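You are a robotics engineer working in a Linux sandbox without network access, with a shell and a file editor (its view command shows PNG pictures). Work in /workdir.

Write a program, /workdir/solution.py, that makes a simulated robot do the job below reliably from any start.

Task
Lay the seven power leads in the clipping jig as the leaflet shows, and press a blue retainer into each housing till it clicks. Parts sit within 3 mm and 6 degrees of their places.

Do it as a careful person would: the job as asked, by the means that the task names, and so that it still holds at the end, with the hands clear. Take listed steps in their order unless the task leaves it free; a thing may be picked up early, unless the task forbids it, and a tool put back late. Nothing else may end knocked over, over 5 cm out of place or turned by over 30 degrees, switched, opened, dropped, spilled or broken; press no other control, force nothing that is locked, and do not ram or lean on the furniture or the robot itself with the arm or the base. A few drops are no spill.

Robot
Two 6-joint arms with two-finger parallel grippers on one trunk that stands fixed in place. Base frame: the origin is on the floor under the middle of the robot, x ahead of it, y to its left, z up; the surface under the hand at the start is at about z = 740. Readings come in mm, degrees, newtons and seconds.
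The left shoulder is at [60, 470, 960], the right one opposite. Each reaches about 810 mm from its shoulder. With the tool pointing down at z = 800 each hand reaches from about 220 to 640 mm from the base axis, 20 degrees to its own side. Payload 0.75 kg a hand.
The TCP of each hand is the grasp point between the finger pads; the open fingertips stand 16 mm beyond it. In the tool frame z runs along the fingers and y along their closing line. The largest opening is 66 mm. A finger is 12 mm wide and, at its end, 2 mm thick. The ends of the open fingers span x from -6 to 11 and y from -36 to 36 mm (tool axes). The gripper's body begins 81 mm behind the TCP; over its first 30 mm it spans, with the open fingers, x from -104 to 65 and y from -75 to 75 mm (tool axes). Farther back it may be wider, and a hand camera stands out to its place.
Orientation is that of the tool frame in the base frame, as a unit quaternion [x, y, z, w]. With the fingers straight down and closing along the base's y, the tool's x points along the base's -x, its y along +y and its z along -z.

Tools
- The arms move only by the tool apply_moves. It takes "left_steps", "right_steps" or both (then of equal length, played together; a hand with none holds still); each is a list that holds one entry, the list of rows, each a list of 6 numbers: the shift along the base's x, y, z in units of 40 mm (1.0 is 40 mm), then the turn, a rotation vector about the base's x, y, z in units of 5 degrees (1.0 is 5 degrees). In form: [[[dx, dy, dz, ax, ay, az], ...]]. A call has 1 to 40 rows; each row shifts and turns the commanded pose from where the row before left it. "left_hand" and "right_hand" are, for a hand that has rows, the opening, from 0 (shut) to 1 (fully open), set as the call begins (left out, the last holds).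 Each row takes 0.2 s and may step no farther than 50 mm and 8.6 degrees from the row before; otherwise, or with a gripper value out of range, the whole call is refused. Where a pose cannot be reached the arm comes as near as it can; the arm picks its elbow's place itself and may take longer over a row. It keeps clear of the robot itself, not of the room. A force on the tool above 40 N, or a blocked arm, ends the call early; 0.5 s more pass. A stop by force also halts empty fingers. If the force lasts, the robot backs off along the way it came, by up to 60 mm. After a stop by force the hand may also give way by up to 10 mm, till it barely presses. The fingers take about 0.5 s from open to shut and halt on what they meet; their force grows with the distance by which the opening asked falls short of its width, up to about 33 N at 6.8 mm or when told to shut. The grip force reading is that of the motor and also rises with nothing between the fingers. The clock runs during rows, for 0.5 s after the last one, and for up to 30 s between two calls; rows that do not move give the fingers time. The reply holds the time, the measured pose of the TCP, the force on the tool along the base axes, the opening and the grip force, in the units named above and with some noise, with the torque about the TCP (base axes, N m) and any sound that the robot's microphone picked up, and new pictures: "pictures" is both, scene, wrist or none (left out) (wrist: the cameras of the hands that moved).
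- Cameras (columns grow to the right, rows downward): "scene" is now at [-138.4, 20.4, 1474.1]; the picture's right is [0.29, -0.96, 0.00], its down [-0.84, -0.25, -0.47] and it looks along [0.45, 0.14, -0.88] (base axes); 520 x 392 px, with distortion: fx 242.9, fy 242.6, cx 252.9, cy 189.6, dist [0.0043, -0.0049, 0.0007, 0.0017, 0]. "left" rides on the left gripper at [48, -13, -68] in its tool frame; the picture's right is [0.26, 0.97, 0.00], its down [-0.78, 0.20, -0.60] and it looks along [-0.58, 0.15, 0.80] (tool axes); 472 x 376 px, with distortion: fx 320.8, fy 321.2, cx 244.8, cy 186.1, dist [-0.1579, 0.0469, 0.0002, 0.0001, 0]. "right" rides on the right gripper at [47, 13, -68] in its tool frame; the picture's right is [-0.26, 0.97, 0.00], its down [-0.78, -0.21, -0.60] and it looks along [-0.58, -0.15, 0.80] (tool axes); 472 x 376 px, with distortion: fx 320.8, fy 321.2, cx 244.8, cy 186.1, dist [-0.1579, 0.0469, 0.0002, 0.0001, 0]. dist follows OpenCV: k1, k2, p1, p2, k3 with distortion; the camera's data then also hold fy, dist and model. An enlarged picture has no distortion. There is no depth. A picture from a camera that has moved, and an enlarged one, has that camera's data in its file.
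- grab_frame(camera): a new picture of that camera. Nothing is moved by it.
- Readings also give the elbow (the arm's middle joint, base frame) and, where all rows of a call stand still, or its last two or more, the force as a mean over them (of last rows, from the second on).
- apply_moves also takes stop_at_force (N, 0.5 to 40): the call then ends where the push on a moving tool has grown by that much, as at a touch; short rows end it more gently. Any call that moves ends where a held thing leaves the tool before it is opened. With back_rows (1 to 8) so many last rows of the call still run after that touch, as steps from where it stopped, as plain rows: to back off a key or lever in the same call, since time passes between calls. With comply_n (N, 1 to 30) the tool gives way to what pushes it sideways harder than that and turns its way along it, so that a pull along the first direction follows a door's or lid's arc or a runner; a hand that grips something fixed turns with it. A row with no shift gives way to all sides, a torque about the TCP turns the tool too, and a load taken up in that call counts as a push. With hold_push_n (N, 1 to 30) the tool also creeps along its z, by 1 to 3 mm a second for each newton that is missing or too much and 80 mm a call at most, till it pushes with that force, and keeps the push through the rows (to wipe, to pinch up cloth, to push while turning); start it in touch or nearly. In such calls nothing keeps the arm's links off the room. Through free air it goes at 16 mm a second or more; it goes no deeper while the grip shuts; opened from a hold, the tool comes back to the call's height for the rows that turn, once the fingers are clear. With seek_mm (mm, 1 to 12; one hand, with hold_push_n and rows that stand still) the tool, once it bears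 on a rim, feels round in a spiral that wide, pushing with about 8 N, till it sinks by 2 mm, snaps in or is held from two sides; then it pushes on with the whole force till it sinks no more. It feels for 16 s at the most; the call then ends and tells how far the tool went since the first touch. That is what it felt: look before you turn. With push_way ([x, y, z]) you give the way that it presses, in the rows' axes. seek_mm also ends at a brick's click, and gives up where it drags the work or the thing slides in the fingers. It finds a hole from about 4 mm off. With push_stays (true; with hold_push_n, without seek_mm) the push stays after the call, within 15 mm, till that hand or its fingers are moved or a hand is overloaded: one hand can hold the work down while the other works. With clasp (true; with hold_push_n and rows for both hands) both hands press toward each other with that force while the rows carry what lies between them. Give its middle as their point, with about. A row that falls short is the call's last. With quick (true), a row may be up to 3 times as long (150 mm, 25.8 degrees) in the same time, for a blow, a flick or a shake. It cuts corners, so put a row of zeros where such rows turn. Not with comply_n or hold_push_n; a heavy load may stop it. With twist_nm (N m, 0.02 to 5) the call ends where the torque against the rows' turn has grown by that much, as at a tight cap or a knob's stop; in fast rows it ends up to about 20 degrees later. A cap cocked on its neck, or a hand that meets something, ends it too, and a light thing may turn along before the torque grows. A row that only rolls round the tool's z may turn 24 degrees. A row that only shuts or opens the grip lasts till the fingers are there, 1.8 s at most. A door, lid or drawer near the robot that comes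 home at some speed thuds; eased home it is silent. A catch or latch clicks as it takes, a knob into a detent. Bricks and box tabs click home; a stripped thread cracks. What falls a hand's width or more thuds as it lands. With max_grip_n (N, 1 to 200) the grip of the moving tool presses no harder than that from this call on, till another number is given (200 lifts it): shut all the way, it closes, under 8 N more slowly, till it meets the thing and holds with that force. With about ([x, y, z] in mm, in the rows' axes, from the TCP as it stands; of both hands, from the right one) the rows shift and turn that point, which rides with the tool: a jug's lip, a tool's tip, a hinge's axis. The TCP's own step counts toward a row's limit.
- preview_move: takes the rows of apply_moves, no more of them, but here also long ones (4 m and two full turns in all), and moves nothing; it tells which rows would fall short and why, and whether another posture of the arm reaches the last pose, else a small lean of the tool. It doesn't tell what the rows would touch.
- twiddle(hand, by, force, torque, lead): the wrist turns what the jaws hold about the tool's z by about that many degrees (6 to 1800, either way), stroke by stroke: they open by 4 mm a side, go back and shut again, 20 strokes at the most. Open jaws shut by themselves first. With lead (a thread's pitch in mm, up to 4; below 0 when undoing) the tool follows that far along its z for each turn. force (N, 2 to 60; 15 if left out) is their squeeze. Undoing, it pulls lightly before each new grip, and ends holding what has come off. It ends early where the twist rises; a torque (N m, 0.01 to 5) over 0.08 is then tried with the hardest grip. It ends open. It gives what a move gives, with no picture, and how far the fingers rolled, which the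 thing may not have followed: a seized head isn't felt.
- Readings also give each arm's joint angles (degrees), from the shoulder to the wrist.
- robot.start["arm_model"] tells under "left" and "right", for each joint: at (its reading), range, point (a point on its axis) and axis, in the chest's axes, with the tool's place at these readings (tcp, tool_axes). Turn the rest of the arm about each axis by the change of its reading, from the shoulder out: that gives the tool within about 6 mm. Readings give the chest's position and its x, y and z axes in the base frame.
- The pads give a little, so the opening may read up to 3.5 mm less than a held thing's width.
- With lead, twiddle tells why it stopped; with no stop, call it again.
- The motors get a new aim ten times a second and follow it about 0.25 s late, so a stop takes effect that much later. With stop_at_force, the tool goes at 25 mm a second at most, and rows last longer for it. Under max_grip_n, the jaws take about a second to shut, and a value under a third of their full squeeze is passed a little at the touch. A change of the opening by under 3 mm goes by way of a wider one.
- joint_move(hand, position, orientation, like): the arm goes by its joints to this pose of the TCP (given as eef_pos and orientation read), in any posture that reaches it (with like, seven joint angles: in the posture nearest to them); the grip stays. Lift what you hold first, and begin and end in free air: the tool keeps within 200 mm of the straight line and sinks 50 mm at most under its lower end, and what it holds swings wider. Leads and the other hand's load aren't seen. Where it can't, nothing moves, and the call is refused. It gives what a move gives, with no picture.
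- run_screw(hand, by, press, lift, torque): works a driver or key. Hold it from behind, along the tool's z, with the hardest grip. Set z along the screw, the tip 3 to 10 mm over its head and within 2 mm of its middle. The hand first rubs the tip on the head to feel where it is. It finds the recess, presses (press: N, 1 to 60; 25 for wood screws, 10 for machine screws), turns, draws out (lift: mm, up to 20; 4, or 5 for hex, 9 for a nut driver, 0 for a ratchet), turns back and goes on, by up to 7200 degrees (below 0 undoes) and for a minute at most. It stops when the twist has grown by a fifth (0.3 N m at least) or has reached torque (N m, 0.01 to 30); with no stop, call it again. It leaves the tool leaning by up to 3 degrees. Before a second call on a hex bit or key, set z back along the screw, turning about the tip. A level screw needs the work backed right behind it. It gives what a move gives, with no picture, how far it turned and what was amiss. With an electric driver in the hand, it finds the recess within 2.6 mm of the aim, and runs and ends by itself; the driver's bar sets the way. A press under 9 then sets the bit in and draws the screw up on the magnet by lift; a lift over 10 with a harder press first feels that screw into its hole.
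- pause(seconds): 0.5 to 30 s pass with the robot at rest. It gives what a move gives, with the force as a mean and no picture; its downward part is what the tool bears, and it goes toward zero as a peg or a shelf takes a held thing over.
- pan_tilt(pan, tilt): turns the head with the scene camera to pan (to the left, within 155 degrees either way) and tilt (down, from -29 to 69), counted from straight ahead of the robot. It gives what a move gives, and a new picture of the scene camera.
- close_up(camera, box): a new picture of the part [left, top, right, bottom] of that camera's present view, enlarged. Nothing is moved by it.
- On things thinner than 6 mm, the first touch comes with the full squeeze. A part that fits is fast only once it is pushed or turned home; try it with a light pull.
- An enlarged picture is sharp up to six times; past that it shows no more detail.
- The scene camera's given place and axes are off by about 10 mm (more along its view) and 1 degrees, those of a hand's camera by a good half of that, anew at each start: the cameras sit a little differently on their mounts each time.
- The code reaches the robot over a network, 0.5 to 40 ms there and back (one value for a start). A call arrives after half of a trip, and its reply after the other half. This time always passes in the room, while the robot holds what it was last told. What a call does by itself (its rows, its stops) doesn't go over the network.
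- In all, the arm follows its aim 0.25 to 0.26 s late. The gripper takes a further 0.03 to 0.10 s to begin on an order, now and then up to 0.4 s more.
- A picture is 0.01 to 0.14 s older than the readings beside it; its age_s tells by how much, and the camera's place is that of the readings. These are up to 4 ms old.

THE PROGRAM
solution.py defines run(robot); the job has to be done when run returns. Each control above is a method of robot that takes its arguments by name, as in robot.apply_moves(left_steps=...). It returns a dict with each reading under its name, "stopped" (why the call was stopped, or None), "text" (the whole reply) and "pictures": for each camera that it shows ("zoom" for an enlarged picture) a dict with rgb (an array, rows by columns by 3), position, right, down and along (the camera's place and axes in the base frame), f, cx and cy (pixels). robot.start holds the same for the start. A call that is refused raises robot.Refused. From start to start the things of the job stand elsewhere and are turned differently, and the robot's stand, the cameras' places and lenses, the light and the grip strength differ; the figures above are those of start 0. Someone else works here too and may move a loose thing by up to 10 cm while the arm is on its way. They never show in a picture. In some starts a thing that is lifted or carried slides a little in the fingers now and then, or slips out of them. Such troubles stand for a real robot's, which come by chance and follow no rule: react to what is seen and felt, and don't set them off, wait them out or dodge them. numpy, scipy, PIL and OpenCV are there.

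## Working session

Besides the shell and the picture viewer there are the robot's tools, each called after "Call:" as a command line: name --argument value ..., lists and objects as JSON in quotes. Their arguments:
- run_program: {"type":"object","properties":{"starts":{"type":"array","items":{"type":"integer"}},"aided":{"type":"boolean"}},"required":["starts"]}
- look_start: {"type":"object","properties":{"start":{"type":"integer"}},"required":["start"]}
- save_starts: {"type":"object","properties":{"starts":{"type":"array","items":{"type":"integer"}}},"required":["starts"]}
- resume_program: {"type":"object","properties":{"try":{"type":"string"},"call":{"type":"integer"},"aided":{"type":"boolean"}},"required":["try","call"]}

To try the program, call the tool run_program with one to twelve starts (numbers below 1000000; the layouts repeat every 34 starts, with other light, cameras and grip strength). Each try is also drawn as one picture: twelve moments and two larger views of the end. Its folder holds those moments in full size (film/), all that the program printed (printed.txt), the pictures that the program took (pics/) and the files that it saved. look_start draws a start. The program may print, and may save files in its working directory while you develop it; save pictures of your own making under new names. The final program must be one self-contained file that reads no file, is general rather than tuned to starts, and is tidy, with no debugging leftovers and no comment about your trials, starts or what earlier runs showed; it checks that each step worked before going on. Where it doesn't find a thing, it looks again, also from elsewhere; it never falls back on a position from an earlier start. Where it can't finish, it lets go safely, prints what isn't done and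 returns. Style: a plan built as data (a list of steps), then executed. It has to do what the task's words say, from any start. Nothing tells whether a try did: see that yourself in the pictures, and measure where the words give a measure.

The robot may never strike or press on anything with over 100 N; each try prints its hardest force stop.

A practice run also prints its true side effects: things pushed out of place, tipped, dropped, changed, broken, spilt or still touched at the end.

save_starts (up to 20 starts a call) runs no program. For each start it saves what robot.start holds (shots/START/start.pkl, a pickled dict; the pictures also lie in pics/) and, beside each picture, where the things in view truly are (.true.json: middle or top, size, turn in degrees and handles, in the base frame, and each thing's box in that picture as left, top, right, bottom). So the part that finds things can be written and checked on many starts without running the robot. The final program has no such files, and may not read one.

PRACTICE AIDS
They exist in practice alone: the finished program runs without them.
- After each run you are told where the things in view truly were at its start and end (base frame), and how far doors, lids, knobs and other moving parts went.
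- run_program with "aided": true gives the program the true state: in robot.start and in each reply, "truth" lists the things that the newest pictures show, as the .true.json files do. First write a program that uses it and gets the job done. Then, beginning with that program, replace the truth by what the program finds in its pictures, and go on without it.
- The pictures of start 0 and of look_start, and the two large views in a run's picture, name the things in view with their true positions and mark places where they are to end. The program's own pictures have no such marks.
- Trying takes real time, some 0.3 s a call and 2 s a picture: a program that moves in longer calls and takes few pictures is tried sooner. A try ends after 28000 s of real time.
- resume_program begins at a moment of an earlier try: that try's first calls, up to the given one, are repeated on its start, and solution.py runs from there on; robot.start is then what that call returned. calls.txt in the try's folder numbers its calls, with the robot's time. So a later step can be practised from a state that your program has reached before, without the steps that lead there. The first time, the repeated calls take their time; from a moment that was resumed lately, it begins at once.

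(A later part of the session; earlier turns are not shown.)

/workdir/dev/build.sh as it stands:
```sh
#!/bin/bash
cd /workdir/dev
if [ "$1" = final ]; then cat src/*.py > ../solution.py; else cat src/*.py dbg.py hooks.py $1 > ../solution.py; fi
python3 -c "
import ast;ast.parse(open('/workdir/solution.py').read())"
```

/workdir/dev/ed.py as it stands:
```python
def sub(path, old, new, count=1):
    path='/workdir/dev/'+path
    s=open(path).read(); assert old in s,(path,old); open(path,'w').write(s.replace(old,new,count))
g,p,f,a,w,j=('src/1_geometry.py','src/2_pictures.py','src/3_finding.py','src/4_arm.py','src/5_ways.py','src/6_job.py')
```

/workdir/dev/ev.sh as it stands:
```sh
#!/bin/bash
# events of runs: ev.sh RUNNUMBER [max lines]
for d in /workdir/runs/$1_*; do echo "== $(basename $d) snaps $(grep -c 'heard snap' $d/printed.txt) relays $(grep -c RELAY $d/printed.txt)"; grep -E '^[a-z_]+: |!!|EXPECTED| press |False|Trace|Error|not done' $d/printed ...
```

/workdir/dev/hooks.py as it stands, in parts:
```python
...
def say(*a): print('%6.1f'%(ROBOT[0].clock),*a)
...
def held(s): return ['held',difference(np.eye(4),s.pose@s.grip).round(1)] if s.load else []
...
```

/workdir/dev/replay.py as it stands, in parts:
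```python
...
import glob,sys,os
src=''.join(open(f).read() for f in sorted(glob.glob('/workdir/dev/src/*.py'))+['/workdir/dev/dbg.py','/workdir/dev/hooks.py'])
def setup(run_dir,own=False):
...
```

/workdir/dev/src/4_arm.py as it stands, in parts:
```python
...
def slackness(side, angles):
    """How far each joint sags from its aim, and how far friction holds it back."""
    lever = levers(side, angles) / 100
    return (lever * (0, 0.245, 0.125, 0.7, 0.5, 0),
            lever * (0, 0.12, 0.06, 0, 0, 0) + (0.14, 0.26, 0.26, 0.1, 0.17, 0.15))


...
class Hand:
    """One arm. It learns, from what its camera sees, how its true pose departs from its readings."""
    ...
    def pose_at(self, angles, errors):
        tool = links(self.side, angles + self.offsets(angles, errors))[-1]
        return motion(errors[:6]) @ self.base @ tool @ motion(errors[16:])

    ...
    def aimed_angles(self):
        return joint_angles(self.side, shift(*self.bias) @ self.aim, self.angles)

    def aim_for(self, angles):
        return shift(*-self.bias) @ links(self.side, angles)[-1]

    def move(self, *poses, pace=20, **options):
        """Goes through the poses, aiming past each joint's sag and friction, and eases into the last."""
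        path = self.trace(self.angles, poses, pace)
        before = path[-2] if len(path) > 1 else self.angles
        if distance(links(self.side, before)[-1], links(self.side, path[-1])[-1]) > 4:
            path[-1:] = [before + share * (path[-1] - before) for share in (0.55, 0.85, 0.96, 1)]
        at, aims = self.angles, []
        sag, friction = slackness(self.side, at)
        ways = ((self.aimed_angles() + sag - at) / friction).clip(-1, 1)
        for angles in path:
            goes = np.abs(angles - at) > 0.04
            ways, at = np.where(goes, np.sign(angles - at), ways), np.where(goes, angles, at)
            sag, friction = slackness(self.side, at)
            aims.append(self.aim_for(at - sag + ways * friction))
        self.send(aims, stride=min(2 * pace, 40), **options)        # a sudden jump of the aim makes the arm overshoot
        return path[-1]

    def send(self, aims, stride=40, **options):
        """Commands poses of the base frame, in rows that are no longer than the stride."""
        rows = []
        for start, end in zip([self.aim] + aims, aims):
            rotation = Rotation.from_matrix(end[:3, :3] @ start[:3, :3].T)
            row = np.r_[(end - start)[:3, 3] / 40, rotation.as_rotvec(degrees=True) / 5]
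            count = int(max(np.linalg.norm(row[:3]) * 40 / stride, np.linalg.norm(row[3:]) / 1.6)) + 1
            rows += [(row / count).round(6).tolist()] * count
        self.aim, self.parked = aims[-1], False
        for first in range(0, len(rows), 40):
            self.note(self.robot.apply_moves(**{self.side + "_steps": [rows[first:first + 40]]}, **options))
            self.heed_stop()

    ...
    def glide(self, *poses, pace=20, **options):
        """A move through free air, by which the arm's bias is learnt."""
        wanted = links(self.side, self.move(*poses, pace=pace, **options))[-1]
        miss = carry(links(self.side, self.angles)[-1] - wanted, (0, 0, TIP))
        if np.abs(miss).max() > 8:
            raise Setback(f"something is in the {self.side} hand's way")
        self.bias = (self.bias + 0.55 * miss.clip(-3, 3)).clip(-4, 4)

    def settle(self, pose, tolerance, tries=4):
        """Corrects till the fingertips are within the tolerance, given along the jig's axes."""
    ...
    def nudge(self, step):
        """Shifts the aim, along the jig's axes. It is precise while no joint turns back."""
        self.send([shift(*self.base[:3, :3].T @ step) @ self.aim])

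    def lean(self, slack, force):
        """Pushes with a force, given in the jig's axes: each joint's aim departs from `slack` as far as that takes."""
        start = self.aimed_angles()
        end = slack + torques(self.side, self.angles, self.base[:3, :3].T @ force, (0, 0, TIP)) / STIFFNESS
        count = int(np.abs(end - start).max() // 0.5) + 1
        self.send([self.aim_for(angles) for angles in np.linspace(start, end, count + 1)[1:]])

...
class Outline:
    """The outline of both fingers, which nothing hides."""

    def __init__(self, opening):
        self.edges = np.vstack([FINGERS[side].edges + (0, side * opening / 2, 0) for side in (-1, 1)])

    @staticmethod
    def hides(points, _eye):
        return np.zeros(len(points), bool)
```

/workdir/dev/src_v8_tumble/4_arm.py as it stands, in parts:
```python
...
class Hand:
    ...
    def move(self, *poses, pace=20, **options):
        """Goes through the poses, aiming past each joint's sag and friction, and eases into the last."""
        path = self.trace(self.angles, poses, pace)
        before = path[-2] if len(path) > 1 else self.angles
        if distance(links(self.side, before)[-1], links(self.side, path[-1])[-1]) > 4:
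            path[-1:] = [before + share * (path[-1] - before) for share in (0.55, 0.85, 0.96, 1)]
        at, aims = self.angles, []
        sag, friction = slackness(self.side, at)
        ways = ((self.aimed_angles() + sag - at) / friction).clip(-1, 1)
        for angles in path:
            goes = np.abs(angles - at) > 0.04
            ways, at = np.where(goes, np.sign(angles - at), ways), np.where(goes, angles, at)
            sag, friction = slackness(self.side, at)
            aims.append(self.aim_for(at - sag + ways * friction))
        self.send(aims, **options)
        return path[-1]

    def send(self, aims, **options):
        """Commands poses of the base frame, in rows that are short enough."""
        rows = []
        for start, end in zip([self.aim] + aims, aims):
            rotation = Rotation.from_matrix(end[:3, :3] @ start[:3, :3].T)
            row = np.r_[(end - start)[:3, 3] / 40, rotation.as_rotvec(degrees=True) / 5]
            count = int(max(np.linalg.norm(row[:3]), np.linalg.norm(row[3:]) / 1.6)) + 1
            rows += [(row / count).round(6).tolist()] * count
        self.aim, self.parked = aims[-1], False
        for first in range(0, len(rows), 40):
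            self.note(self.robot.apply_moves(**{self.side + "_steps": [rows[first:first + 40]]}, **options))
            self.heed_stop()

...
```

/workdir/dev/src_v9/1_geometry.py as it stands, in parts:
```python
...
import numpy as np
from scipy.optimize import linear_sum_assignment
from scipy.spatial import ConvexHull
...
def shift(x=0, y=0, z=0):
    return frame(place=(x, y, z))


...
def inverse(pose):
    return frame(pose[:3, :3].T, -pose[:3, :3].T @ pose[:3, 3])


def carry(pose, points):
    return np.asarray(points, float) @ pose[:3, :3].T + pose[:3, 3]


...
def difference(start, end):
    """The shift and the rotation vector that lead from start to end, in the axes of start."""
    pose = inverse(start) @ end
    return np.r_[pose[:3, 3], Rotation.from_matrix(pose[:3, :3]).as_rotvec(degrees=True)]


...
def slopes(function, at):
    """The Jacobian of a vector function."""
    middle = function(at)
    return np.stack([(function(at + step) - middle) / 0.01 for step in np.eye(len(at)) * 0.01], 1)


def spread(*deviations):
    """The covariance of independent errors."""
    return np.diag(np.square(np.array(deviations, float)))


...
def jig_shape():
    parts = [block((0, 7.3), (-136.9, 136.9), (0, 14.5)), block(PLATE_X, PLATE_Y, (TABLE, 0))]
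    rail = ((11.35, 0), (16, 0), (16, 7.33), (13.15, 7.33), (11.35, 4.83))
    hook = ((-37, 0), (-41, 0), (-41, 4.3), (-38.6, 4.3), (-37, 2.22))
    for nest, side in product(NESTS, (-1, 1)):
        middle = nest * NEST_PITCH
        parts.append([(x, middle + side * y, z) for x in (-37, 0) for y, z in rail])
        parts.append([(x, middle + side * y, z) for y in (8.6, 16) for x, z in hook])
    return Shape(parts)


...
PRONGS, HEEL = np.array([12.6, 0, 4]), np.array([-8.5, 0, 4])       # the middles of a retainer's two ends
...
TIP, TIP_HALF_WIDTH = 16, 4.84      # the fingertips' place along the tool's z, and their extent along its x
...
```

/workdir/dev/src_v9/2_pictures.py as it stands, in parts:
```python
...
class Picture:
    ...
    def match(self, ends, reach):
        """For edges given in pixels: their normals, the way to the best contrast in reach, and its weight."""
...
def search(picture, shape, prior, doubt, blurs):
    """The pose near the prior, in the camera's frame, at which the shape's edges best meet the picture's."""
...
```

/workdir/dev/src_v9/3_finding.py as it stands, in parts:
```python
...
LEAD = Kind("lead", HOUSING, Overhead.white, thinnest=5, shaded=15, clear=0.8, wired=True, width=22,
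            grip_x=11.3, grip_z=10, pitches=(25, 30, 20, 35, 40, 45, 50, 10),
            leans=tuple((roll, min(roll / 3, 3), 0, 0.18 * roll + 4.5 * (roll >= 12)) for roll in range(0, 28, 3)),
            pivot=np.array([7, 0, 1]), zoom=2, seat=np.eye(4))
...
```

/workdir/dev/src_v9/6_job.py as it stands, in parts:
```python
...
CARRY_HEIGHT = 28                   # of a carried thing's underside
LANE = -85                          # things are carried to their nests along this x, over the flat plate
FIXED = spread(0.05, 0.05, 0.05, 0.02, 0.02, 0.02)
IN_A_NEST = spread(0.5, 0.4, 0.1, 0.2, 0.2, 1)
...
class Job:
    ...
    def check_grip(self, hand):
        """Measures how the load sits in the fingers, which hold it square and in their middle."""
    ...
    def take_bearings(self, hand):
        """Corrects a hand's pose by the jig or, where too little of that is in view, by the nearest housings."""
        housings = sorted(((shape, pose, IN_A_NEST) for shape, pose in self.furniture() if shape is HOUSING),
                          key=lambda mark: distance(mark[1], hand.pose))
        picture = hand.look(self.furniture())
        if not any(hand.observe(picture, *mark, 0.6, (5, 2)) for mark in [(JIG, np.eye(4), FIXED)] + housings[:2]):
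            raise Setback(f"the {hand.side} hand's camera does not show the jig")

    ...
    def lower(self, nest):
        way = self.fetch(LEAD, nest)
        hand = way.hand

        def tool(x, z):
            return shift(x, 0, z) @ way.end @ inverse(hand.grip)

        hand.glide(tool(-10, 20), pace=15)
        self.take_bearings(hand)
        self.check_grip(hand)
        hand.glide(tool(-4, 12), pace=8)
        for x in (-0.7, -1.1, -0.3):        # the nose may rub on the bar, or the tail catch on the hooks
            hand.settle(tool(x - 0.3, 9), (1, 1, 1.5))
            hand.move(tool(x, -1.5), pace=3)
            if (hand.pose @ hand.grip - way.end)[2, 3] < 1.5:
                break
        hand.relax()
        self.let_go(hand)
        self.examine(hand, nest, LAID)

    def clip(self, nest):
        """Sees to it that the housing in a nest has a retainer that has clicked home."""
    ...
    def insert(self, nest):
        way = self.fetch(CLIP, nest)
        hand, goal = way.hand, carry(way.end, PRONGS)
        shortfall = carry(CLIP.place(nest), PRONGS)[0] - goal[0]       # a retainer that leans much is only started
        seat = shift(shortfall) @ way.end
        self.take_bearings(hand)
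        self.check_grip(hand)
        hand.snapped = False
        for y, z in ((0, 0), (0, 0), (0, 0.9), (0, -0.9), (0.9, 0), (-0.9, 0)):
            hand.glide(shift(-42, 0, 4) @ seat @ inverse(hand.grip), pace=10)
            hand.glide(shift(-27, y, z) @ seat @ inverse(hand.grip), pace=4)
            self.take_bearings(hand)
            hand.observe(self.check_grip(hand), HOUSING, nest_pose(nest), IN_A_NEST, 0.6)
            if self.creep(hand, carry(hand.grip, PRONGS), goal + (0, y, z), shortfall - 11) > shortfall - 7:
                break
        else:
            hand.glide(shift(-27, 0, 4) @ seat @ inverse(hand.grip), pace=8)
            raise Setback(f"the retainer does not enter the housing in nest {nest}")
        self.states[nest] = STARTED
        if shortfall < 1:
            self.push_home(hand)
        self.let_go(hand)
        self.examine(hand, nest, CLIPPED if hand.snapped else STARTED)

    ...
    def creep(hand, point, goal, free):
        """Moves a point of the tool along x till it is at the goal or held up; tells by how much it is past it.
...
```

```bash
cd /workdir/dev; cat > e1.py <<'EOF'
from ed import *
sub(a,'''        self.send(aims, stride=min(2 * pace, 40), **options)        # a sudden jump of the aim makes the arm overshoot
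        return path[-1]

    def send(self, aims, stride=40, **options):
        """Commands poses of the base frame, in rows that are no longer than the stride."""
''','''        self.send(aims, **options)
        return path[-1]

    def send(self, aims, **options):
        """Commands poses of the base frame, in rows that are short enough."""
''')
sub(a,'np.linalg.norm(row[:3]) * 40 / stride, np','np.linalg.norm(row[:3]), np')
sub(a,'''    def lean(self, slack, force):
''','''    def creep(self, point, goal, direction, free):
        """Moves a point of the tool in a direction till it is at the goal or held up; tells by how much it is past it.

        It is steered back to its line as long as that is below `free`.
        """
        self.snapped, gains = False, []
        for _ in range(20):
            miss = carry(self.pose, point) - goal
            gains.append(miss @ direction)
            aside = miss - gains[-1] * direction
            held_up = len(gains) > 3 and (gains[-1] < gains[-3] + 1.2 or np.abs(aside).max() > 3)
            if gains[-1] > 0.3 or self.snapped or held_up:
                break
            self.nudge(2 * direction - (0.6 * aside).clip(-1.5, 1.5) * (gains[-1] < free))
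        return gains[-1]

    def lean(self, slack, force):
''')
s=open('/workdir/dev/'+j).read()
i=s.index('    @staticmethod\n    def creep');k=s.index('    @staticmethod\n    def push_home')
open('/workdir/dev/'+j,'w').write(s[:i]+s[k:])
sub(j,'''        hand.snapped = False
        for y, z in''','''        for y, z in''')
sub(j,'''if self.creep(hand, carry(hand.grip, PRONGS), goal + (0, y, z), shortfall - 11) > shortfall - 7:''',
'''if hand.creep(carry(hand.grip, PRONGS), goal + (0, y, z), AHEAD, shortfall - 11) > shortfall - 7:''')
sub(j,'''        hand.snapped = False
        self.creep(hand, corner, back, -3)
''','''        hand.creep(corner, back, AHEAD, -3)
''')
sub(j,'''        hand.glide(tool(-10, 20), pace=15)
        self.take_bearings(hand)
        self.check_grip(hand)
        hand.glide(tool(-4, 12), pace=8)
        for x in (-0.7, -1.1, -0.3):        # the nose may rub on the bar, or the tail catch on the hooks
            hand.settle(tool(x - 0.3, 9), (1, 1, 1.5))
            hand.move(tool(x, -1.5), pace=3)
            if (hand.pose @ hand.grip - way.end)[2, 3] < 1.5:
                break
''','''        for x in (-0.8, -1.2, -0.4):        # the nose may rub on the bar, or the tail catch on the hooks
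            hand.glide(tool(-4, CARRY_HEIGHT), pace=15)
            self.take_bearings(hand)
            self.check_grip(hand)
            hand.glide(tool(-2.5, 17), pace=4)
            if hand.creep(carry(hand.grip, LEAD.pivot), carry(way.end, LEAD.pivot) + (x, 0, 0), DOWNWARD, -1) > -1.5:
                break
''')
sub(j,'''FIXED = spread(0.05''','''AHEAD, DOWNWARD = np.array([1, 0, 0]), np.array([0, 0, -1])
FIXED = spread(0.05''')
EOF
python3 e1.py; ./build.sh; awk 'length>120' src/*.py; grep -n 'settle' src/*.py
```

```text
src/4_arm.py:243:    def settle(self, pose, tolerance, tries=4):
src/6_job.py:273:        hand.settle(grasp(), (1.2, 1.5, 1.2))
```

Call:
run_program --starts '[58,114,112,108]'

```text
start 58: the program ran to its end; ended at 690 s after 668 calls; force stops 0; side effects: none; picture: runs/036_start58/film.png
truly, at the start (base frame, mm): power lead middle [603.0, 333.0, 750.0], turned -101.0 degrees; power lead middle [591.0, 382.0, 750.0], turned -87.0 degrees; power lead middle [548.0, 449.0, 750.0], turned -78.0 degrees; power lead middle [534.0, -37.0, 750.0], turned -75.0 degrees; power lead middle [501.0, -93.0, 750.0], turned -92.0 degrees; power lead middle [642.0, -174.0, 750.0], turned -63.0 degrees; power lead middle [538.0, -146.0, 750.0], turned -93.0 degrees; power lead retainer middle [357.0, 377.0, 754.0], turned -74.0 degrees; power lead retainer middle [366.0, 339.0, 754.0], turned -78.0 degrees; power lead retainer middle [375.0, 299.0, 754.0], turned -74.0 degrees; power lead retainer middle [384.0, 261.0, 754.0], turned -77.0 degrees; power lead retainer middle [392.0, 221.0, 754.0], turned -74.0 degrees; power lead retainer middle [401.0, 183.0, 754.0], turned -75.0 degrees; power lead retainer middle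 [410.0, 145.0, 754.0], turned -83.0 degrees; retainer rest middle [383.0, 261.0, 745.0], turned -77.0 degrees; pink lead small plug middle [451.0, 514.0, 746.0], turned -90.0 degrees
truly, at the end (base frame, mm): power lead middle [577.0, 185.0, 758.0], turned -90.0 degrees; power lead middle [577.0, 225.0, 758.0], turned -90.0 degrees; power lead middle [577.0, 265.0, 758.0], turned -90.0 degrees; power lead middle [577.0, 145.0, 758.0], turned -90.0 degrees; power lead middle [577.0, 105.0, 758.0], turned -90.0 degrees; power lead middle [577.0, 25.0, 758.0], turned -90.0 degrees; power lead middle [577.0, 65.0, 758.0], turned -90.0 degrees; power lead retainer middle [572.0, 185.0, 759.0], turned -90.0 degrees; power lead retainer middle [572.0, 145.0, 759.0], turned -90.0 degrees; power lead retainer middle [572.0, 105.0, 758.0], turned -90.0 degrees; power lead retainer middle [572.0, 65.0, 758.0], turned -90.0 degrees; power lead retainer middle [572.0, 25.0, 759.0], turned -90.0 degrees; pink test lead middle [398.0, 532.0, 743.0]; pink lead small plug middle [451.0, 514.0, 746.0], turned -90.0 degrees; orange test lead middle [398.0, 611.0, 743.0]; orange lead small plug middle [451.0, 593.0, 746.0], turned -90.0 degrees
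================================================================================================================================================================================================================================================================================================================================================================================================================================================================================================================================================================================================================================================================================================================================================================================================================================================================================================================================================================================================================================================================================================================================================================================================================================================================================================================================================================================================================================================================================================================================================================================================================================================================================================================================================================================================================================================================================================================================================================================================================================================================================================================================================================================================================================================================================================================================================================================================================================================================================================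========================================================
 689.8 END [3, 3, 3, 3, 3, 3, 3] calls 668

start 114: the program ran to its end; ended at 653 s after 649 calls; force stops 0; side effects: none; picture: runs/036_start114/film.png
truly, at the start (base frame, mm): power lead middle [516.0, 185.0, 750.0], turned -101.0 degrees; power lead middle [510.0, 239.0, 750.0], turned -102.0 degrees; power lead middle [585.0, 296.0, 750.0], turned -117.0 degrees; power lead middle [619.0, -201.0, 750.0], turned -104.0 degrees; power lead middle [521.0, -218.0, 750.0], turned -78.0 degrees; power lead middle [479.0, -286.0, 750.0], turned -95.0 degrees; power lead middle [407.0, -331.0, 750.0], turned -89.0 degrees; power lead retainer middle [290.0, 223.0, 754.0], turned -80.0 degrees; power lead retainer middle [294.0, 184.0, 754.0], turned -85.0 degrees; power lead retainer middle [298.0, 144.0, 754.0], turned -81.0 degrees; power lead retainer middle [302.0, 104.0, 754.0], turned -84.0 degrees; power lead retainer middle [307.0, 64.0, 754.0], turned -81.0 degrees; power lead retainer middle [311.0, 24.0, 754.0], turned -82.0 degrees; power lead retainer middle [315.0, -14.0, 754.0], turned -90.0 degrees; retainer rest middle [302.0, 104.0, 745.0], turned -84.0 degrees; pink lead small plug middle [401.0, 364.0, 746.0], turned -90.0 degrees
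truly, at the end (base frame, mm): power lead middle [527.0, 35.0, 758.0], turned -90.0 degrees; power lead middle [527.0, 75.0, 758.0], turned -90.0 degrees; power lead middle [527.0, 115.0, 758.0], turned -91.0 degrees; power lead middle [527.0, -45.0, 758.0], turned -90.0 degrees; power lead middle [527.0, -85.0, 758.0], turned -90.0 degrees; power lead middle [526.0, -125.0, 758.0], turned -89.0 degrees; power lead middle [527.0, -5.0, 758.0], turned -90.0 degrees; power lead retainer middle [522.0, 115.0, 759.0], turned -91.0 degrees; power lead retainer middle [522.0, 75.0, 758.0], turned -90.0 degrees; power lead retainer middle [522.0, 35.0, 759.0], turned -90.0 degrees; power lead retainer middle [522.0, -5.0, 759.0], turned -90.0 degrees; power lead retainer middle [522.0, -45.0, 758.0], turned -90.0 degrees; power lead retainer middle [522.0, -85.0, 758.0], turned -90.0 degrees; power lead retainer middle [521.0, -125.0, 759.0], turned -89.0 degrees; orange test lead middle [348.0, 461.0, 743.0]; green test lead middle [348.0, 540.0, 743.0]
===================================================================================================================================================================================================================================================================================================================================================================================================================================================================================================================================================================================================================================================================================================================================================================================================================================================================================================================================================================================================================================================================================================================================================================================================================================================================================================================================================================================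=====================================================================================================================================================================================================================================================================================================================================================================================================================================================================================================================================================================================================================================================================================================================================================================================================================================================================================================================================================================================================================================================================================================================================================================
 653.1 END [3, 3, 3, 3, 3, 3, 3] calls 649

start 112: the program ran to its end; ended at 712 s after 693 calls; force stops 0; side effects: none; picture: runs/036_start112/film.png
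truly, at the start (base frame, mm): power lead middle [531.0, 235.0, 750.0], turned -81.0 degrees; power lead middle [630.0, 282.0, 750.0], turned -77.0 degrees; power lead middle [536.0, 349.0, 750.0], turned -100.0 degrees; power lead middle [606.0, -141.0, 750.0], turned -73.0 degrees; power lead middle [480.0, -210.0, 750.0], turned -65.0 degrees; power lead middle [634.0, -214.0, 750.0], turned -81.0 degrees; power lead middle [551.0, -276.0, 750.0], turned -89.0 degrees; power lead retainer middle [367.0, 208.0, 754.0], turned -85.0 degrees; power lead retainer middle [368.0, 169.0, 754.0], turned -89.0 degrees; power lead retainer middle [370.0, 128.0, 754.0], turned -85.0 degrees; power lead retainer middle [371.0, 89.0, 754.0], turned -88.0 degrees; power lead retainer middle [372.0, 49.0, 754.0], turned -85.0 degrees; power lead retainer middle [374.0, 9.0, 754.0], turned -86.0 degrees; power lead retainer middle [375.0, -30.0, 754.0], turned -94.0 degrees; retainer rest middle [370.0, 89.0, 745.0], turned -88.0 degrees; pink test lead middle [398.0, 432.0, 743.0]
truly, at the end (base frame, mm): power lead middle [577.0, 85.0, 758.0], turned -90.0 degrees; power lead middle [577.0, 125.0, 758.0], turned -90.0 degrees; power lead middle [577.0, 165.0, 758.0], turned -90.0 degrees; power lead middle [576.0, 45.0, 759.0], turned -90.0 degrees; power lead middle [576.0, 5.0, 758.0], turned -92.0 degrees; power lead middle [576.0, -75.0, 758.0], turned -88.0 degrees; power lead middle [577.0, -35.0, 758.0], turned -90.0 degrees; power lead retainer middle [572.0, 125.0, 758.0], turned -90.0 degrees; power lead retainer middle [572.0, 85.0, 758.0], turned -90.0 degrees; power lead retainer middle [571.0, 45.0, 759.0], turned -90.0 degrees; power lead retainer middle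 [572.0, 5.0, 759.0], turned -92.0 degrees; power lead retainer middle [572.0, -35.0, 759.0], turned -90.0 degrees; power lead retainer middle [571.0, -75.0, 759.0], turned -88.0 degrees; orange test lead middle [398.0, 511.0, 743.0]; pink test lead middle [398.0, 432.0, 743.0]; orange lead small plug middle [451.0, 493.0, 746.0], turned -90.0 degrees
==============================================================================================================================================================================================================================================================================================================================================================================================================================================================================================================================================================================================================================================================================================================================================================================================================================================================================================================================================================================================================================================================================================================================================================================================================================================================================================================================================================================================================================================================================================================================================================================================================================================================================================================================================================================================================================================================================================================================================================================================================================================================================================================================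==========================================================================================================================================================================================================================================================================================================================================================================================================================
 712.1 END [3, 3, 3, 3, 3, 3, 3] calls 693

start 108: the program ran to its end; ended at 647 s after 628 calls; force stops 0; side effects: none; picture: runs/036_start108/film.png
truly, at the start (base frame, mm): power lead middle [545.0, 207.0, 750.0], turned -92.0 degrees; power lead middle [381.0, 318.0, 750.0], turned -110.0 degrees; power lead middle [571.0, 335.0, 750.0], turned -114.0 degrees; power lead middle [500.0, -122.0, 750.0], turned -68.0 degrees; power lead middle [450.0, -199.0, 750.0], turned -77.0 degrees; power lead middle [588.0, -196.0, 750.0], turned -75.0 degrees; power lead middle [461.0, -274.0, 750.0], turned -89.0 degrees; power lead retainer middle [331.0, 90.0, 754.0], turned -95.0 degrees; power lead retainer middle [325.0, 51.0, 754.0], turned -100.0 degrees; power lead retainer middle [319.0, 11.0, 754.0], turned -96.0 degrees; power lead retainer middle [313.0, -28.0, 754.0], turned -99.0 degrees; power lead retainer middle [307.0, -68.0, 754.0], turned -96.0 degrees; power lead retainer middle [301.0, -107.0, 754.0], turned -97.0 degrees; power lead retainer middle [295.0, -145.0, 754.0], turned -105.0 degrees; retainer rest middle [313.0, -28.0, 745.0], turned -99.0 degrees; pink lead small plug middle [401.0, 414.0, 746.0], turned -90.0 degrees
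truly, at the end (base frame, mm): power lead middle [527.0, 85.0, 758.0], turned -90.0 degrees; power lead middle [527.0, 125.0, 758.0], turned -90.0 degrees; power lead middle [527.0, 165.0, 758.0], turned -89.0 degrees; power lead middle [527.0, 45.0, 758.0], turned -90.0 degrees; power lead middle [527.0, 5.0, 758.0], turned -90.0 degrees; power lead middle [526.0, -35.0, 758.0], turned -89.0 degrees; power lead middle [527.0, -75.0, 758.0], turned -90.0 degrees; power lead retainer middle [522.0, 125.0, 758.0], turned -90.0 degrees; power lead retainer middle [522.0, 85.0, 759.0], turned -90.0 degrees; power lead retainer middle [522.0, 45.0, 759.0], turned -90.0 degrees; power lead retainer middle [522.0, 5.0, 759.0], turned -90.0 degrees; power lead retainer middle [521.0, -35.0, 759.0], turned -89.0 degrees; power lead retainer middle [522.0, -75.0, 758.0], turned -90.0 degrees; orange test lead middle [348.0, 511.0, 743.0]; pink test lead middle [348.0, 432.0, 743.0]; orange lead small plug middle [401.0, 493.0, 746.0], turned -90.0 degrees
=====================================================================================================================================================================================================================================================================================================================================================================================================================================================================================================================================================================================================================================================================================================================================================================================================================================================================================================================================================================================================================================================================================================================================================================================================================================================================================================================================================================================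===================================================================================================================================================================================================================================================================================================================================================================================================================================================================================================================================================================================================================================================================================================================================================================================================================================================================================================================================================================================================================================================================================================================================================================
 647.0 END [3, 3, 3, 3, 3, 3, 3] calls 628
```

```bash
cd /workdir/dev; ./ev.sh 036 10; cat > t_lower.py <<'EOF'
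"""statistics of the descents into the nests"""
import sys,re,numpy as np,glob,collections
np.set_printoptions(suppress=True,precision=1)
for pre in sys.argv[1:]:
    C=collections.Counter();out=[];at7=[]
    for d in sorted(glob.glob('/workdir/runs/%s_*'%pre)):
        on=False
        for l in open(d+'/printed.txt'):
            m=re.search(r'approach (\w+) lead .* end \[(.*?)\] (RELAY)? ?stretch \d+ (\d+)',l)
            if m: on=not m[3];end=np.array(m[2].split(),float);tries=[];side=m[1];st=m[4];new=True;continue
            if not on: continue
            m=re.match(r'\s*([\d.]+)\s+nudge .* held \[(.*?)\]',l)
            if m:
                if new: tries.append([])
                new=False;h=np.array(m[2].split(),float)[:3]-end[:3]-(-0.2,0,0)
                if tries[-1] and tries[-1][-1][2]>7.3>=h[2]: at7.append(h[:2])
                tries[-1].append(h)
            else: new=True
            if 'examined' in l and tries:
                on=False;C[len(tries),'EXPECTED' in l]+=1
                if len(tries)>1 or 'EXPECTED' in l: out.append((d[-8:],side[0],st,int(end[3]),*['%s/%d'%(t[-1],len(t)) for t in tries],'BAD'*('EXPECTED' in l)))
    print(pre,sorted(C.items()),'at the rails: mean',np.mean(at7,0),'sd',np.std(at7,0),'max',np.abs(at7).max(0))
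    for o in out: print('   ',*o)
EOF
python3 t_lower.py 036
```

```text
== 036_start108 snaps 7 relays 1
== 036_start112 snaps 7 relays 1
 292.9 examined -2 0 EXPECTED 1
lay: the lead does not sit in nest -2
lay: the lead is not where it was seen
== 036_start114 snaps 7 relays 0
== 036_start58 snaps 7 relays 4
036 [((1, False), 19), ((2, False), 6), ((3, False), 3), ((3, True), 1)] at the rails: mean [-0.9  0.2] sd [0.9 0.9] max [3.4 1.9]
    start108 l 534 0 [ 0.2 -0.7  4.8]/9 [-0.6  0.3 -0.2]/13 
    start108 r 581 0 [0.4 0.3 3.7]/6 [0.1 0.8 0.4]/9 
    start112 r 574 0 [0.1 1.9 7.3]/7 [0.2 1.8 7.2]/7 [ 1.   0.1 14.7]/6 BAD
    start112 r 573 9 [-0.3  0.8 13.6]/3 [-0.2  0.9 12.7]/4 [ 0.7  0.2 -0.5]/14 
    start114 l 522 0 [-0.2 -0.4  2.7]/7 [ 0.4 -0.7 -0.2]/13 
    start114 r 543 0 [ 1.6  1.6 14.8]/3 [-1.   3.1 13.1]/4 [0.3 2.1 7.8]/7 
    start114 l 580 0 [ 0.1 -0.3  2.8]/6 [-0.  -0.5  0.2]/13 
    start114 r 572 0 [0.5 0.5 8.9]/6 [-0.7  3.1 12.3]/5 [ 0.6  0.3 -0. ]/12 
    _start58 l 472 0 [ 1.4 -0.6 14.5]/5 [-0.5  0.2 -0.6]/11 
    _start58 l 576 0 [-0.1 -1.6 12.4]/4 [ 0.3 -0.4 -0.1]/11 
```

```bash
cd /workdir/runs; python3 - <<'EOF'
import re
def show(run,k):
    L=open(run+'/printed.txt').read().split('\n')
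    idx=[i for i,l in enumerate(L) if 'approach' in l and 'lead' in l and 'RELAY' not in l]
    i=idx[k];print(L[i][:170])
    while 'nudge' not in L[i]: i+=1
    for l in L[i-1:]:
        if 'examined' in l: break
        if 'fit#' in l: continue
        m=re.search(r'held \[(.*?)\]',l)
        if m: print(l[:7],re.search(r'(nudge \[.*?\]|mv)',l)[1].ljust(24),' '.join(m[1].split()[:3]).ljust(20),re.search(r'F \[.*?\]',l)[0])
show('036_start112',5);show('036_start114',3);show('036_start114',0)
EOF
```

```text
 241.7 approach right lead [ -61. -321.   -8.    0.    0.    0.] cost 5.3 grasp [  0. -45.   0.] skew 0 end [-36. -80.   0.   0.   0.   0.]  stretch 401 574 call 224
 266.8  mv                       -39. -79.6 17.3      F [-10.  -9.   4.]
 267.6  nudge [ 1.2 -0.3 -2. ]   -37.1 -80.3 15.7     F [ -9. -10.   4.]
 268.4  nudge [ 0.   0.2 -2. ]   -37.3 -80.5 12.6     F [ -8. -10.   4.]
 269.1  nudge [ 0.2  0.3 -2. ]   -37.3 -80.3 11.      F [-9. -9.  4.]
 269.8  nudge [ 0.2  0.2 -2. ]   -36.8 -79.9 8.9      F [-10. -10.   3.]
 270.6  nudge [-0.1 -0.1 -2. ]   -36.5 -79.8 7.3      F [-8. -9.  4.]
 271.3  nudge [-0.3 -0.1 -2. ]   -36.2 -78.7 7.4      F [-5. -4.  3.]
 272.0  nudge [-0.5 -0.8 -2. ]   -36.1 -78.1 7.3      F [-2. -2.  3.]
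 273.5  mv                       -39.7 -79.8 27.2     F [11. 12. -7.]
 275.1  mv                       -39.7 -79.5 17.2     F [-8. -9.  3.]
 275.8  nudge [ 1.4 -0.3 -2. ]   -38.5 -81. 14.9      F [ -9. -10.   3.]
 276.5  nudge [ 0.6  0.6 -2. ]   -37.5 -80.1 12.7     F [-10. -11.   3.]
 277.2  nudge [ 0.   0.1 -2. ]   -37.5 -80.2 10.1     F [-10. -11.   4.]
 277.9  nudge [ 0.1  0.1 -2. ]   -37. -79.9 9.        F [-10. -11.   4.]
 278.7  nudge [-0.2 -0.1 -2. ]   -36.6 -79.5 8.2      F [-7. -7.  3.]
 279.4  nudge [-0.5 -0.3 -2. ]   -36.4 -78.9 7.2      F [-4. -5.  2.]
 280.1  nudge [-0.6 -0.7 -2. ]   -36. -78.2 7.2       F [-1.  0.  5.]
 281.7  mv                       -41. -82.9 25.1      F [ 6.  7. -5.]
 283.2  mv                       -37.1 -78.3 20.5     F [-6. -6.  3.]
 283.9  nudge [ 0.3 -1.  -2. ]   -36.6 -78.5 19.7     F [-5. -4.  4.]
 284.7  nudge [ 0.  -0.9 -2. ]   -35.7 -78.6 19.4     F [-2. -2.  3.]
 285.4  nudge [-0.5 -0.8 -2. ]   -35.8 -79.2 17.2     F [4. 3. 2.]
 286.1  nudge [-0.5 -0.5 -2. ]   -36. -80.2 15.       F [3. 4. 2.]
 286.8  nudge [-0.4  0.1 -2. ]   -35.6 -80.2 14.7     F [-5. -6.  5.]
 287.6  nudge [-0.6  0.1 -2. ]   -35.2 -79.9 14.7     F [-1. -2.  5.]
 167.2 approach right lead [ -40. -214.   -8.    0.    0.   13.] cost 0.0 grasp [  0. -25.   0.] skew 0 end [-36. -80.   0.   0.   0.   0.]  stretch 447 543 call 158
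 189.9  mv                       -38.8 -79.2 17.8     F [-7. -6.  2.]
 190.6  nudge [ 1.1 -0.5 -2. ]   -38. -78.7 15.4      F [-2. -3.  2.]
 191.3  nudge [ 0.6 -0.8 -2. ]   -35.2 -78.4 15.8     F [-0.  0.  3.]
 192.0  nudge [-1.1 -1.  -2. ]   -34.6 -78.4 14.8     F [2. 3. 4.]
 193.3  mv                       -40.1 -81.4 25.8     F [10.  9. -6.]
 194.9  mv                       -39.1 -80. 17.       F [-6. -7.  3.]
 195.6  nudge [ 1. -0. -2.]      -39. -79.8 17.       F [-7. -7.  2.]
 196.3  nudge [ 1.  -0.1 -2. ]   -37.6 -78.8 14.4     F [-8. -7.  2.]
 197.1  nudge [ 0.1 -0.7 -2. ]   -37. -77.3 14.3      F [-3. -2.  3.]
 197.8  nudge [-0.2 -1.5 -2. ]   -37.2 -76.9 13.1     F [1. 2. 2.]
 199.3  mv                       -39.2 -80.8 27.1     F [ 8.  7. -4.]
 200.9  mv                       -39. -79.1 19.3      F [-6. -6.  3.]
 201.6  nudge [ 1.4 -0.5 -2. ]   -38.9 -78.7 17.1     F [-4. -4.  2.]
 202.3  nudge [ 1.4 -0.8 -2. ]   -39.1 -78.5 14.9     F [-4. -4.  3.]
 203.0  nudge [ 1.5 -0.9 -2. ]   -37.7 -80.3 12.2     F [-7. -7.  2.]
 203.7  nudge [ 0.6  0.2 -2. ]   -37.4 -80. 10.       F [-7. -6.  3.]
 204.4  nudge [ 0.5  0.  -2. ]   -36. -79. 8.8        F [-8. -6.  3.]
 205.1  nudge [-0.4 -0.6 -2. ]   -35.8 -78.6 8.5      F [-3. -4.  4.]
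 205.8  nudge [-0.5 -0.8 -2. ]   -35.9 -77.9 7.8      F [-0.  0.  3.]
  38.9 approach left lead [ 23. 305.  -8.   0.   0. -28.] cost 0.0 grasp [  0. -25.   0.] skew 0 end [-36. 120.   0.   0.   0.   0.]  stretch 470 522 call 45
  61.2  mv                       -38.7 121.4 17.1     F [-0. -0.  2.]
  61.9  nudge [ 1.  -0.8 -2. ]   -39.7 121.6 13.2     F [-3.  3.  2.]
  62.6  nudge [ 1.5 -0.9 -2. ]   -39.6 121.4 9.3      F [-6.  5.  2.]
  63.4  nudge [ 1.5 -0.8 -2. ]   -38.4 120.4 7.5      F [-7.  6.  3.]
  64.1  nudge [ 0.9 -0.2 -2. ]   -37.8 120.7 5.4      F [-6.  6.  3.]
  64.8  nudge [ 0.5 -0.4 -2. ]   -36.7 120.1 2.8      F [-6.  6.  2.]
  65.5  nudge [-0.2 -0.1 -2. ]   -36.4 119.5 2.9      F [-2.  2.  4.]
  66.2  nudge [-0.4  0.3 -2. ]   -36.4 119.6 2.7      F [-4.  0.  4.]
  67.7  mv                       -41. 120.9 29.2      F [ 9. -7. -5.]
  69.5  mv                       -38.2 120. 18.6      F [-7.  6.  2.]
  70.2  nudge [ 0.5  0.  -2. ]   -38.1 119.8 16.1     F [-6.  5.  3.]
  71.0  nudge [ 0.4  0.1 -2. ]   -37.3 120.7 13.5     F [-7.  5.  3.]
  71.7  nudge [-0.1 -0.4 -2. ]   -37.2 120.5 11.3     F [-6.  6.  3.]
  72.4  nudge [-0.1 -0.3 -2. ]   -36.9 120.2 10.      F [-4.  3.  2.]
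  73.1  nudge [-0.3 -0.1 -2. ]   -36.6 120.2 8.1      F [-4.  4.  3.]
  73.8  nudge [-0.5 -0.1 -2. ]   -36.2 119.5 7.9      F [-3.  2.  3.]
  74.5  nudge [-0.7  0.3 -2. ]   -36.2 119.3 6.3      F [-2.  2.  3.]
  75.2  nudge [-0.7  0.4 -2. ]   -36.1 118.8 6.       F [-2.  2.  7.]
  75.9  nudge [-0.8  0.7 -2. ]   -36.1 119.2 5.       F [-1.  1.  7.]
  76.7  nudge [-0.8  0.4 -2. ]   -36.5 119.4 2.1      F [ 2. -1.  4.]
  77.4  nudge [-0.5  0.3 -2. ]   -36.7 119.4 -0.2     F [-1. -2.  4.]
  78.1  nudge [ 0.  0. -2.]      -36. 119.4 -0.3      F [-0.  0.  6.]
  78.8  nudge [ 0.  0. -2.]      -35.8 119.3 -0.2     F [-4.  1. 10.]
```

```bash
cd /workdir/dev; cp -r src src_v10_creep; cp src_v9/*.py src/; cat > e1.py <<'EOF'
from ed import *
sub(a,'''        self.send(aims, stride=min(2 * pace, 40), **options)        # a sudden jump of the aim makes the arm overshoot
        return path[-1]

    def send(self, aims, stride=40, **options):
        """Commands poses of the base frame, in rows that are no longer than the stride."""
''','''        self.send(aims, **options)
        return path[-1]

    def send(self, aims, **options):
        """Commands poses of the base frame, in rows that are short enough."""
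''')
sub(a,'np.linalg.norm(row[:3]) * 40 / stride, np','np.linalg.norm(row[:3]), np')
sub(g,'import linear_sum_assignment','import linear_sum_assignment, nnls')
sub(a,'''    def lean(self, slack, force):
''','''    def ease(self, pose):
        """A short, precise step toward a pose: no joint turns back, so that friction stays as it is."""
        def miss(angles):
            return difference(pose @ shift(z=TIP), self.pose_at(angles, self.errors) @ shift(z=TIP))

        aimed = self.aimed_angles()
        ways = np.sign(aimed + slackness(self.side, self.angles)[0] - self.angles)
        steps, _ = nnls(slopes(miss, self.angles) * ways, -miss(self.angles))
        self.send([self.aim_for(aimed + share * ways * steps) for share in (0.6, 1)])

    def lean(self, slack, force):
''')
sub(j,'''        def tool(x, z):
            return shift(x, 0, z) @ way.end @ inverse(hand.grip)

        hand.glide(tool(-10, 20), pace=15)
        self.take_bearings(hand)
        self.check_grip(hand)
        hand.glide(tool(-4, 12), pace=8)
        for x in (-0.7, -1.1, -0.3):        # the nose may rub on the bar, or the tail catch on the hooks
            hand.settle(tool(x - 0.3, 9), (1, 1, 1.5))
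            hand.move(tool(x, -1.5), pace=3)
            if (hand.pose @ hand.grip - way.end)[2, 3] < 1.5:
                break
''','''        def tool(x, z):
            return shift(x - 0.3 * max(z, 0), 0, z) @ way.end @ inverse(hand.grip)

        def height():
            return (hand.pose @ hand.grip - way.end)[2, 3]

        for x in (-0.2, 0.2, -0.7):         # the tail may catch on the hooks, or the nose rub on the bar
            hand.glide(tool(x - 5, CARRY_HEIGHT), pace=15)
            self.take_bearings(hand)
            self.check_grip(hand)
            hand.glide(tool(x - 1.5, 17), pace=5)
            for z in (12.5, 9, 6, 3, 0, -1):
                if height() < z + 7:
                    hand.ease(tool(x, z))
            if height() < 1.5:
                break
''')
s=open('/workdir/dev/hooks.py').read()
if 'Hand.ease' not in s: open('/workdir/dev/hooks.py','w').write(s+'''if hasattr(Hand,'ease'):
    _ease=Hand.ease
    def ease(s,pose):
        _ease(s,pose);say('  nudge',carry(s.pose-pose,(0,0,TIP)).round(1),'F',np.round(s.reply[s.side+'_force']),*held(s))
    Hand.ease=ease
''')
EOF
python3 e1.py; cat > x_leads.py <<'EOF'
_plan=Job.plan
Job.plan=lambda s:_plan(s)[:7]
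EOF
./build.sh x_leads.py; awk 'length>120' src/*.py
```

```text
(no output)
```

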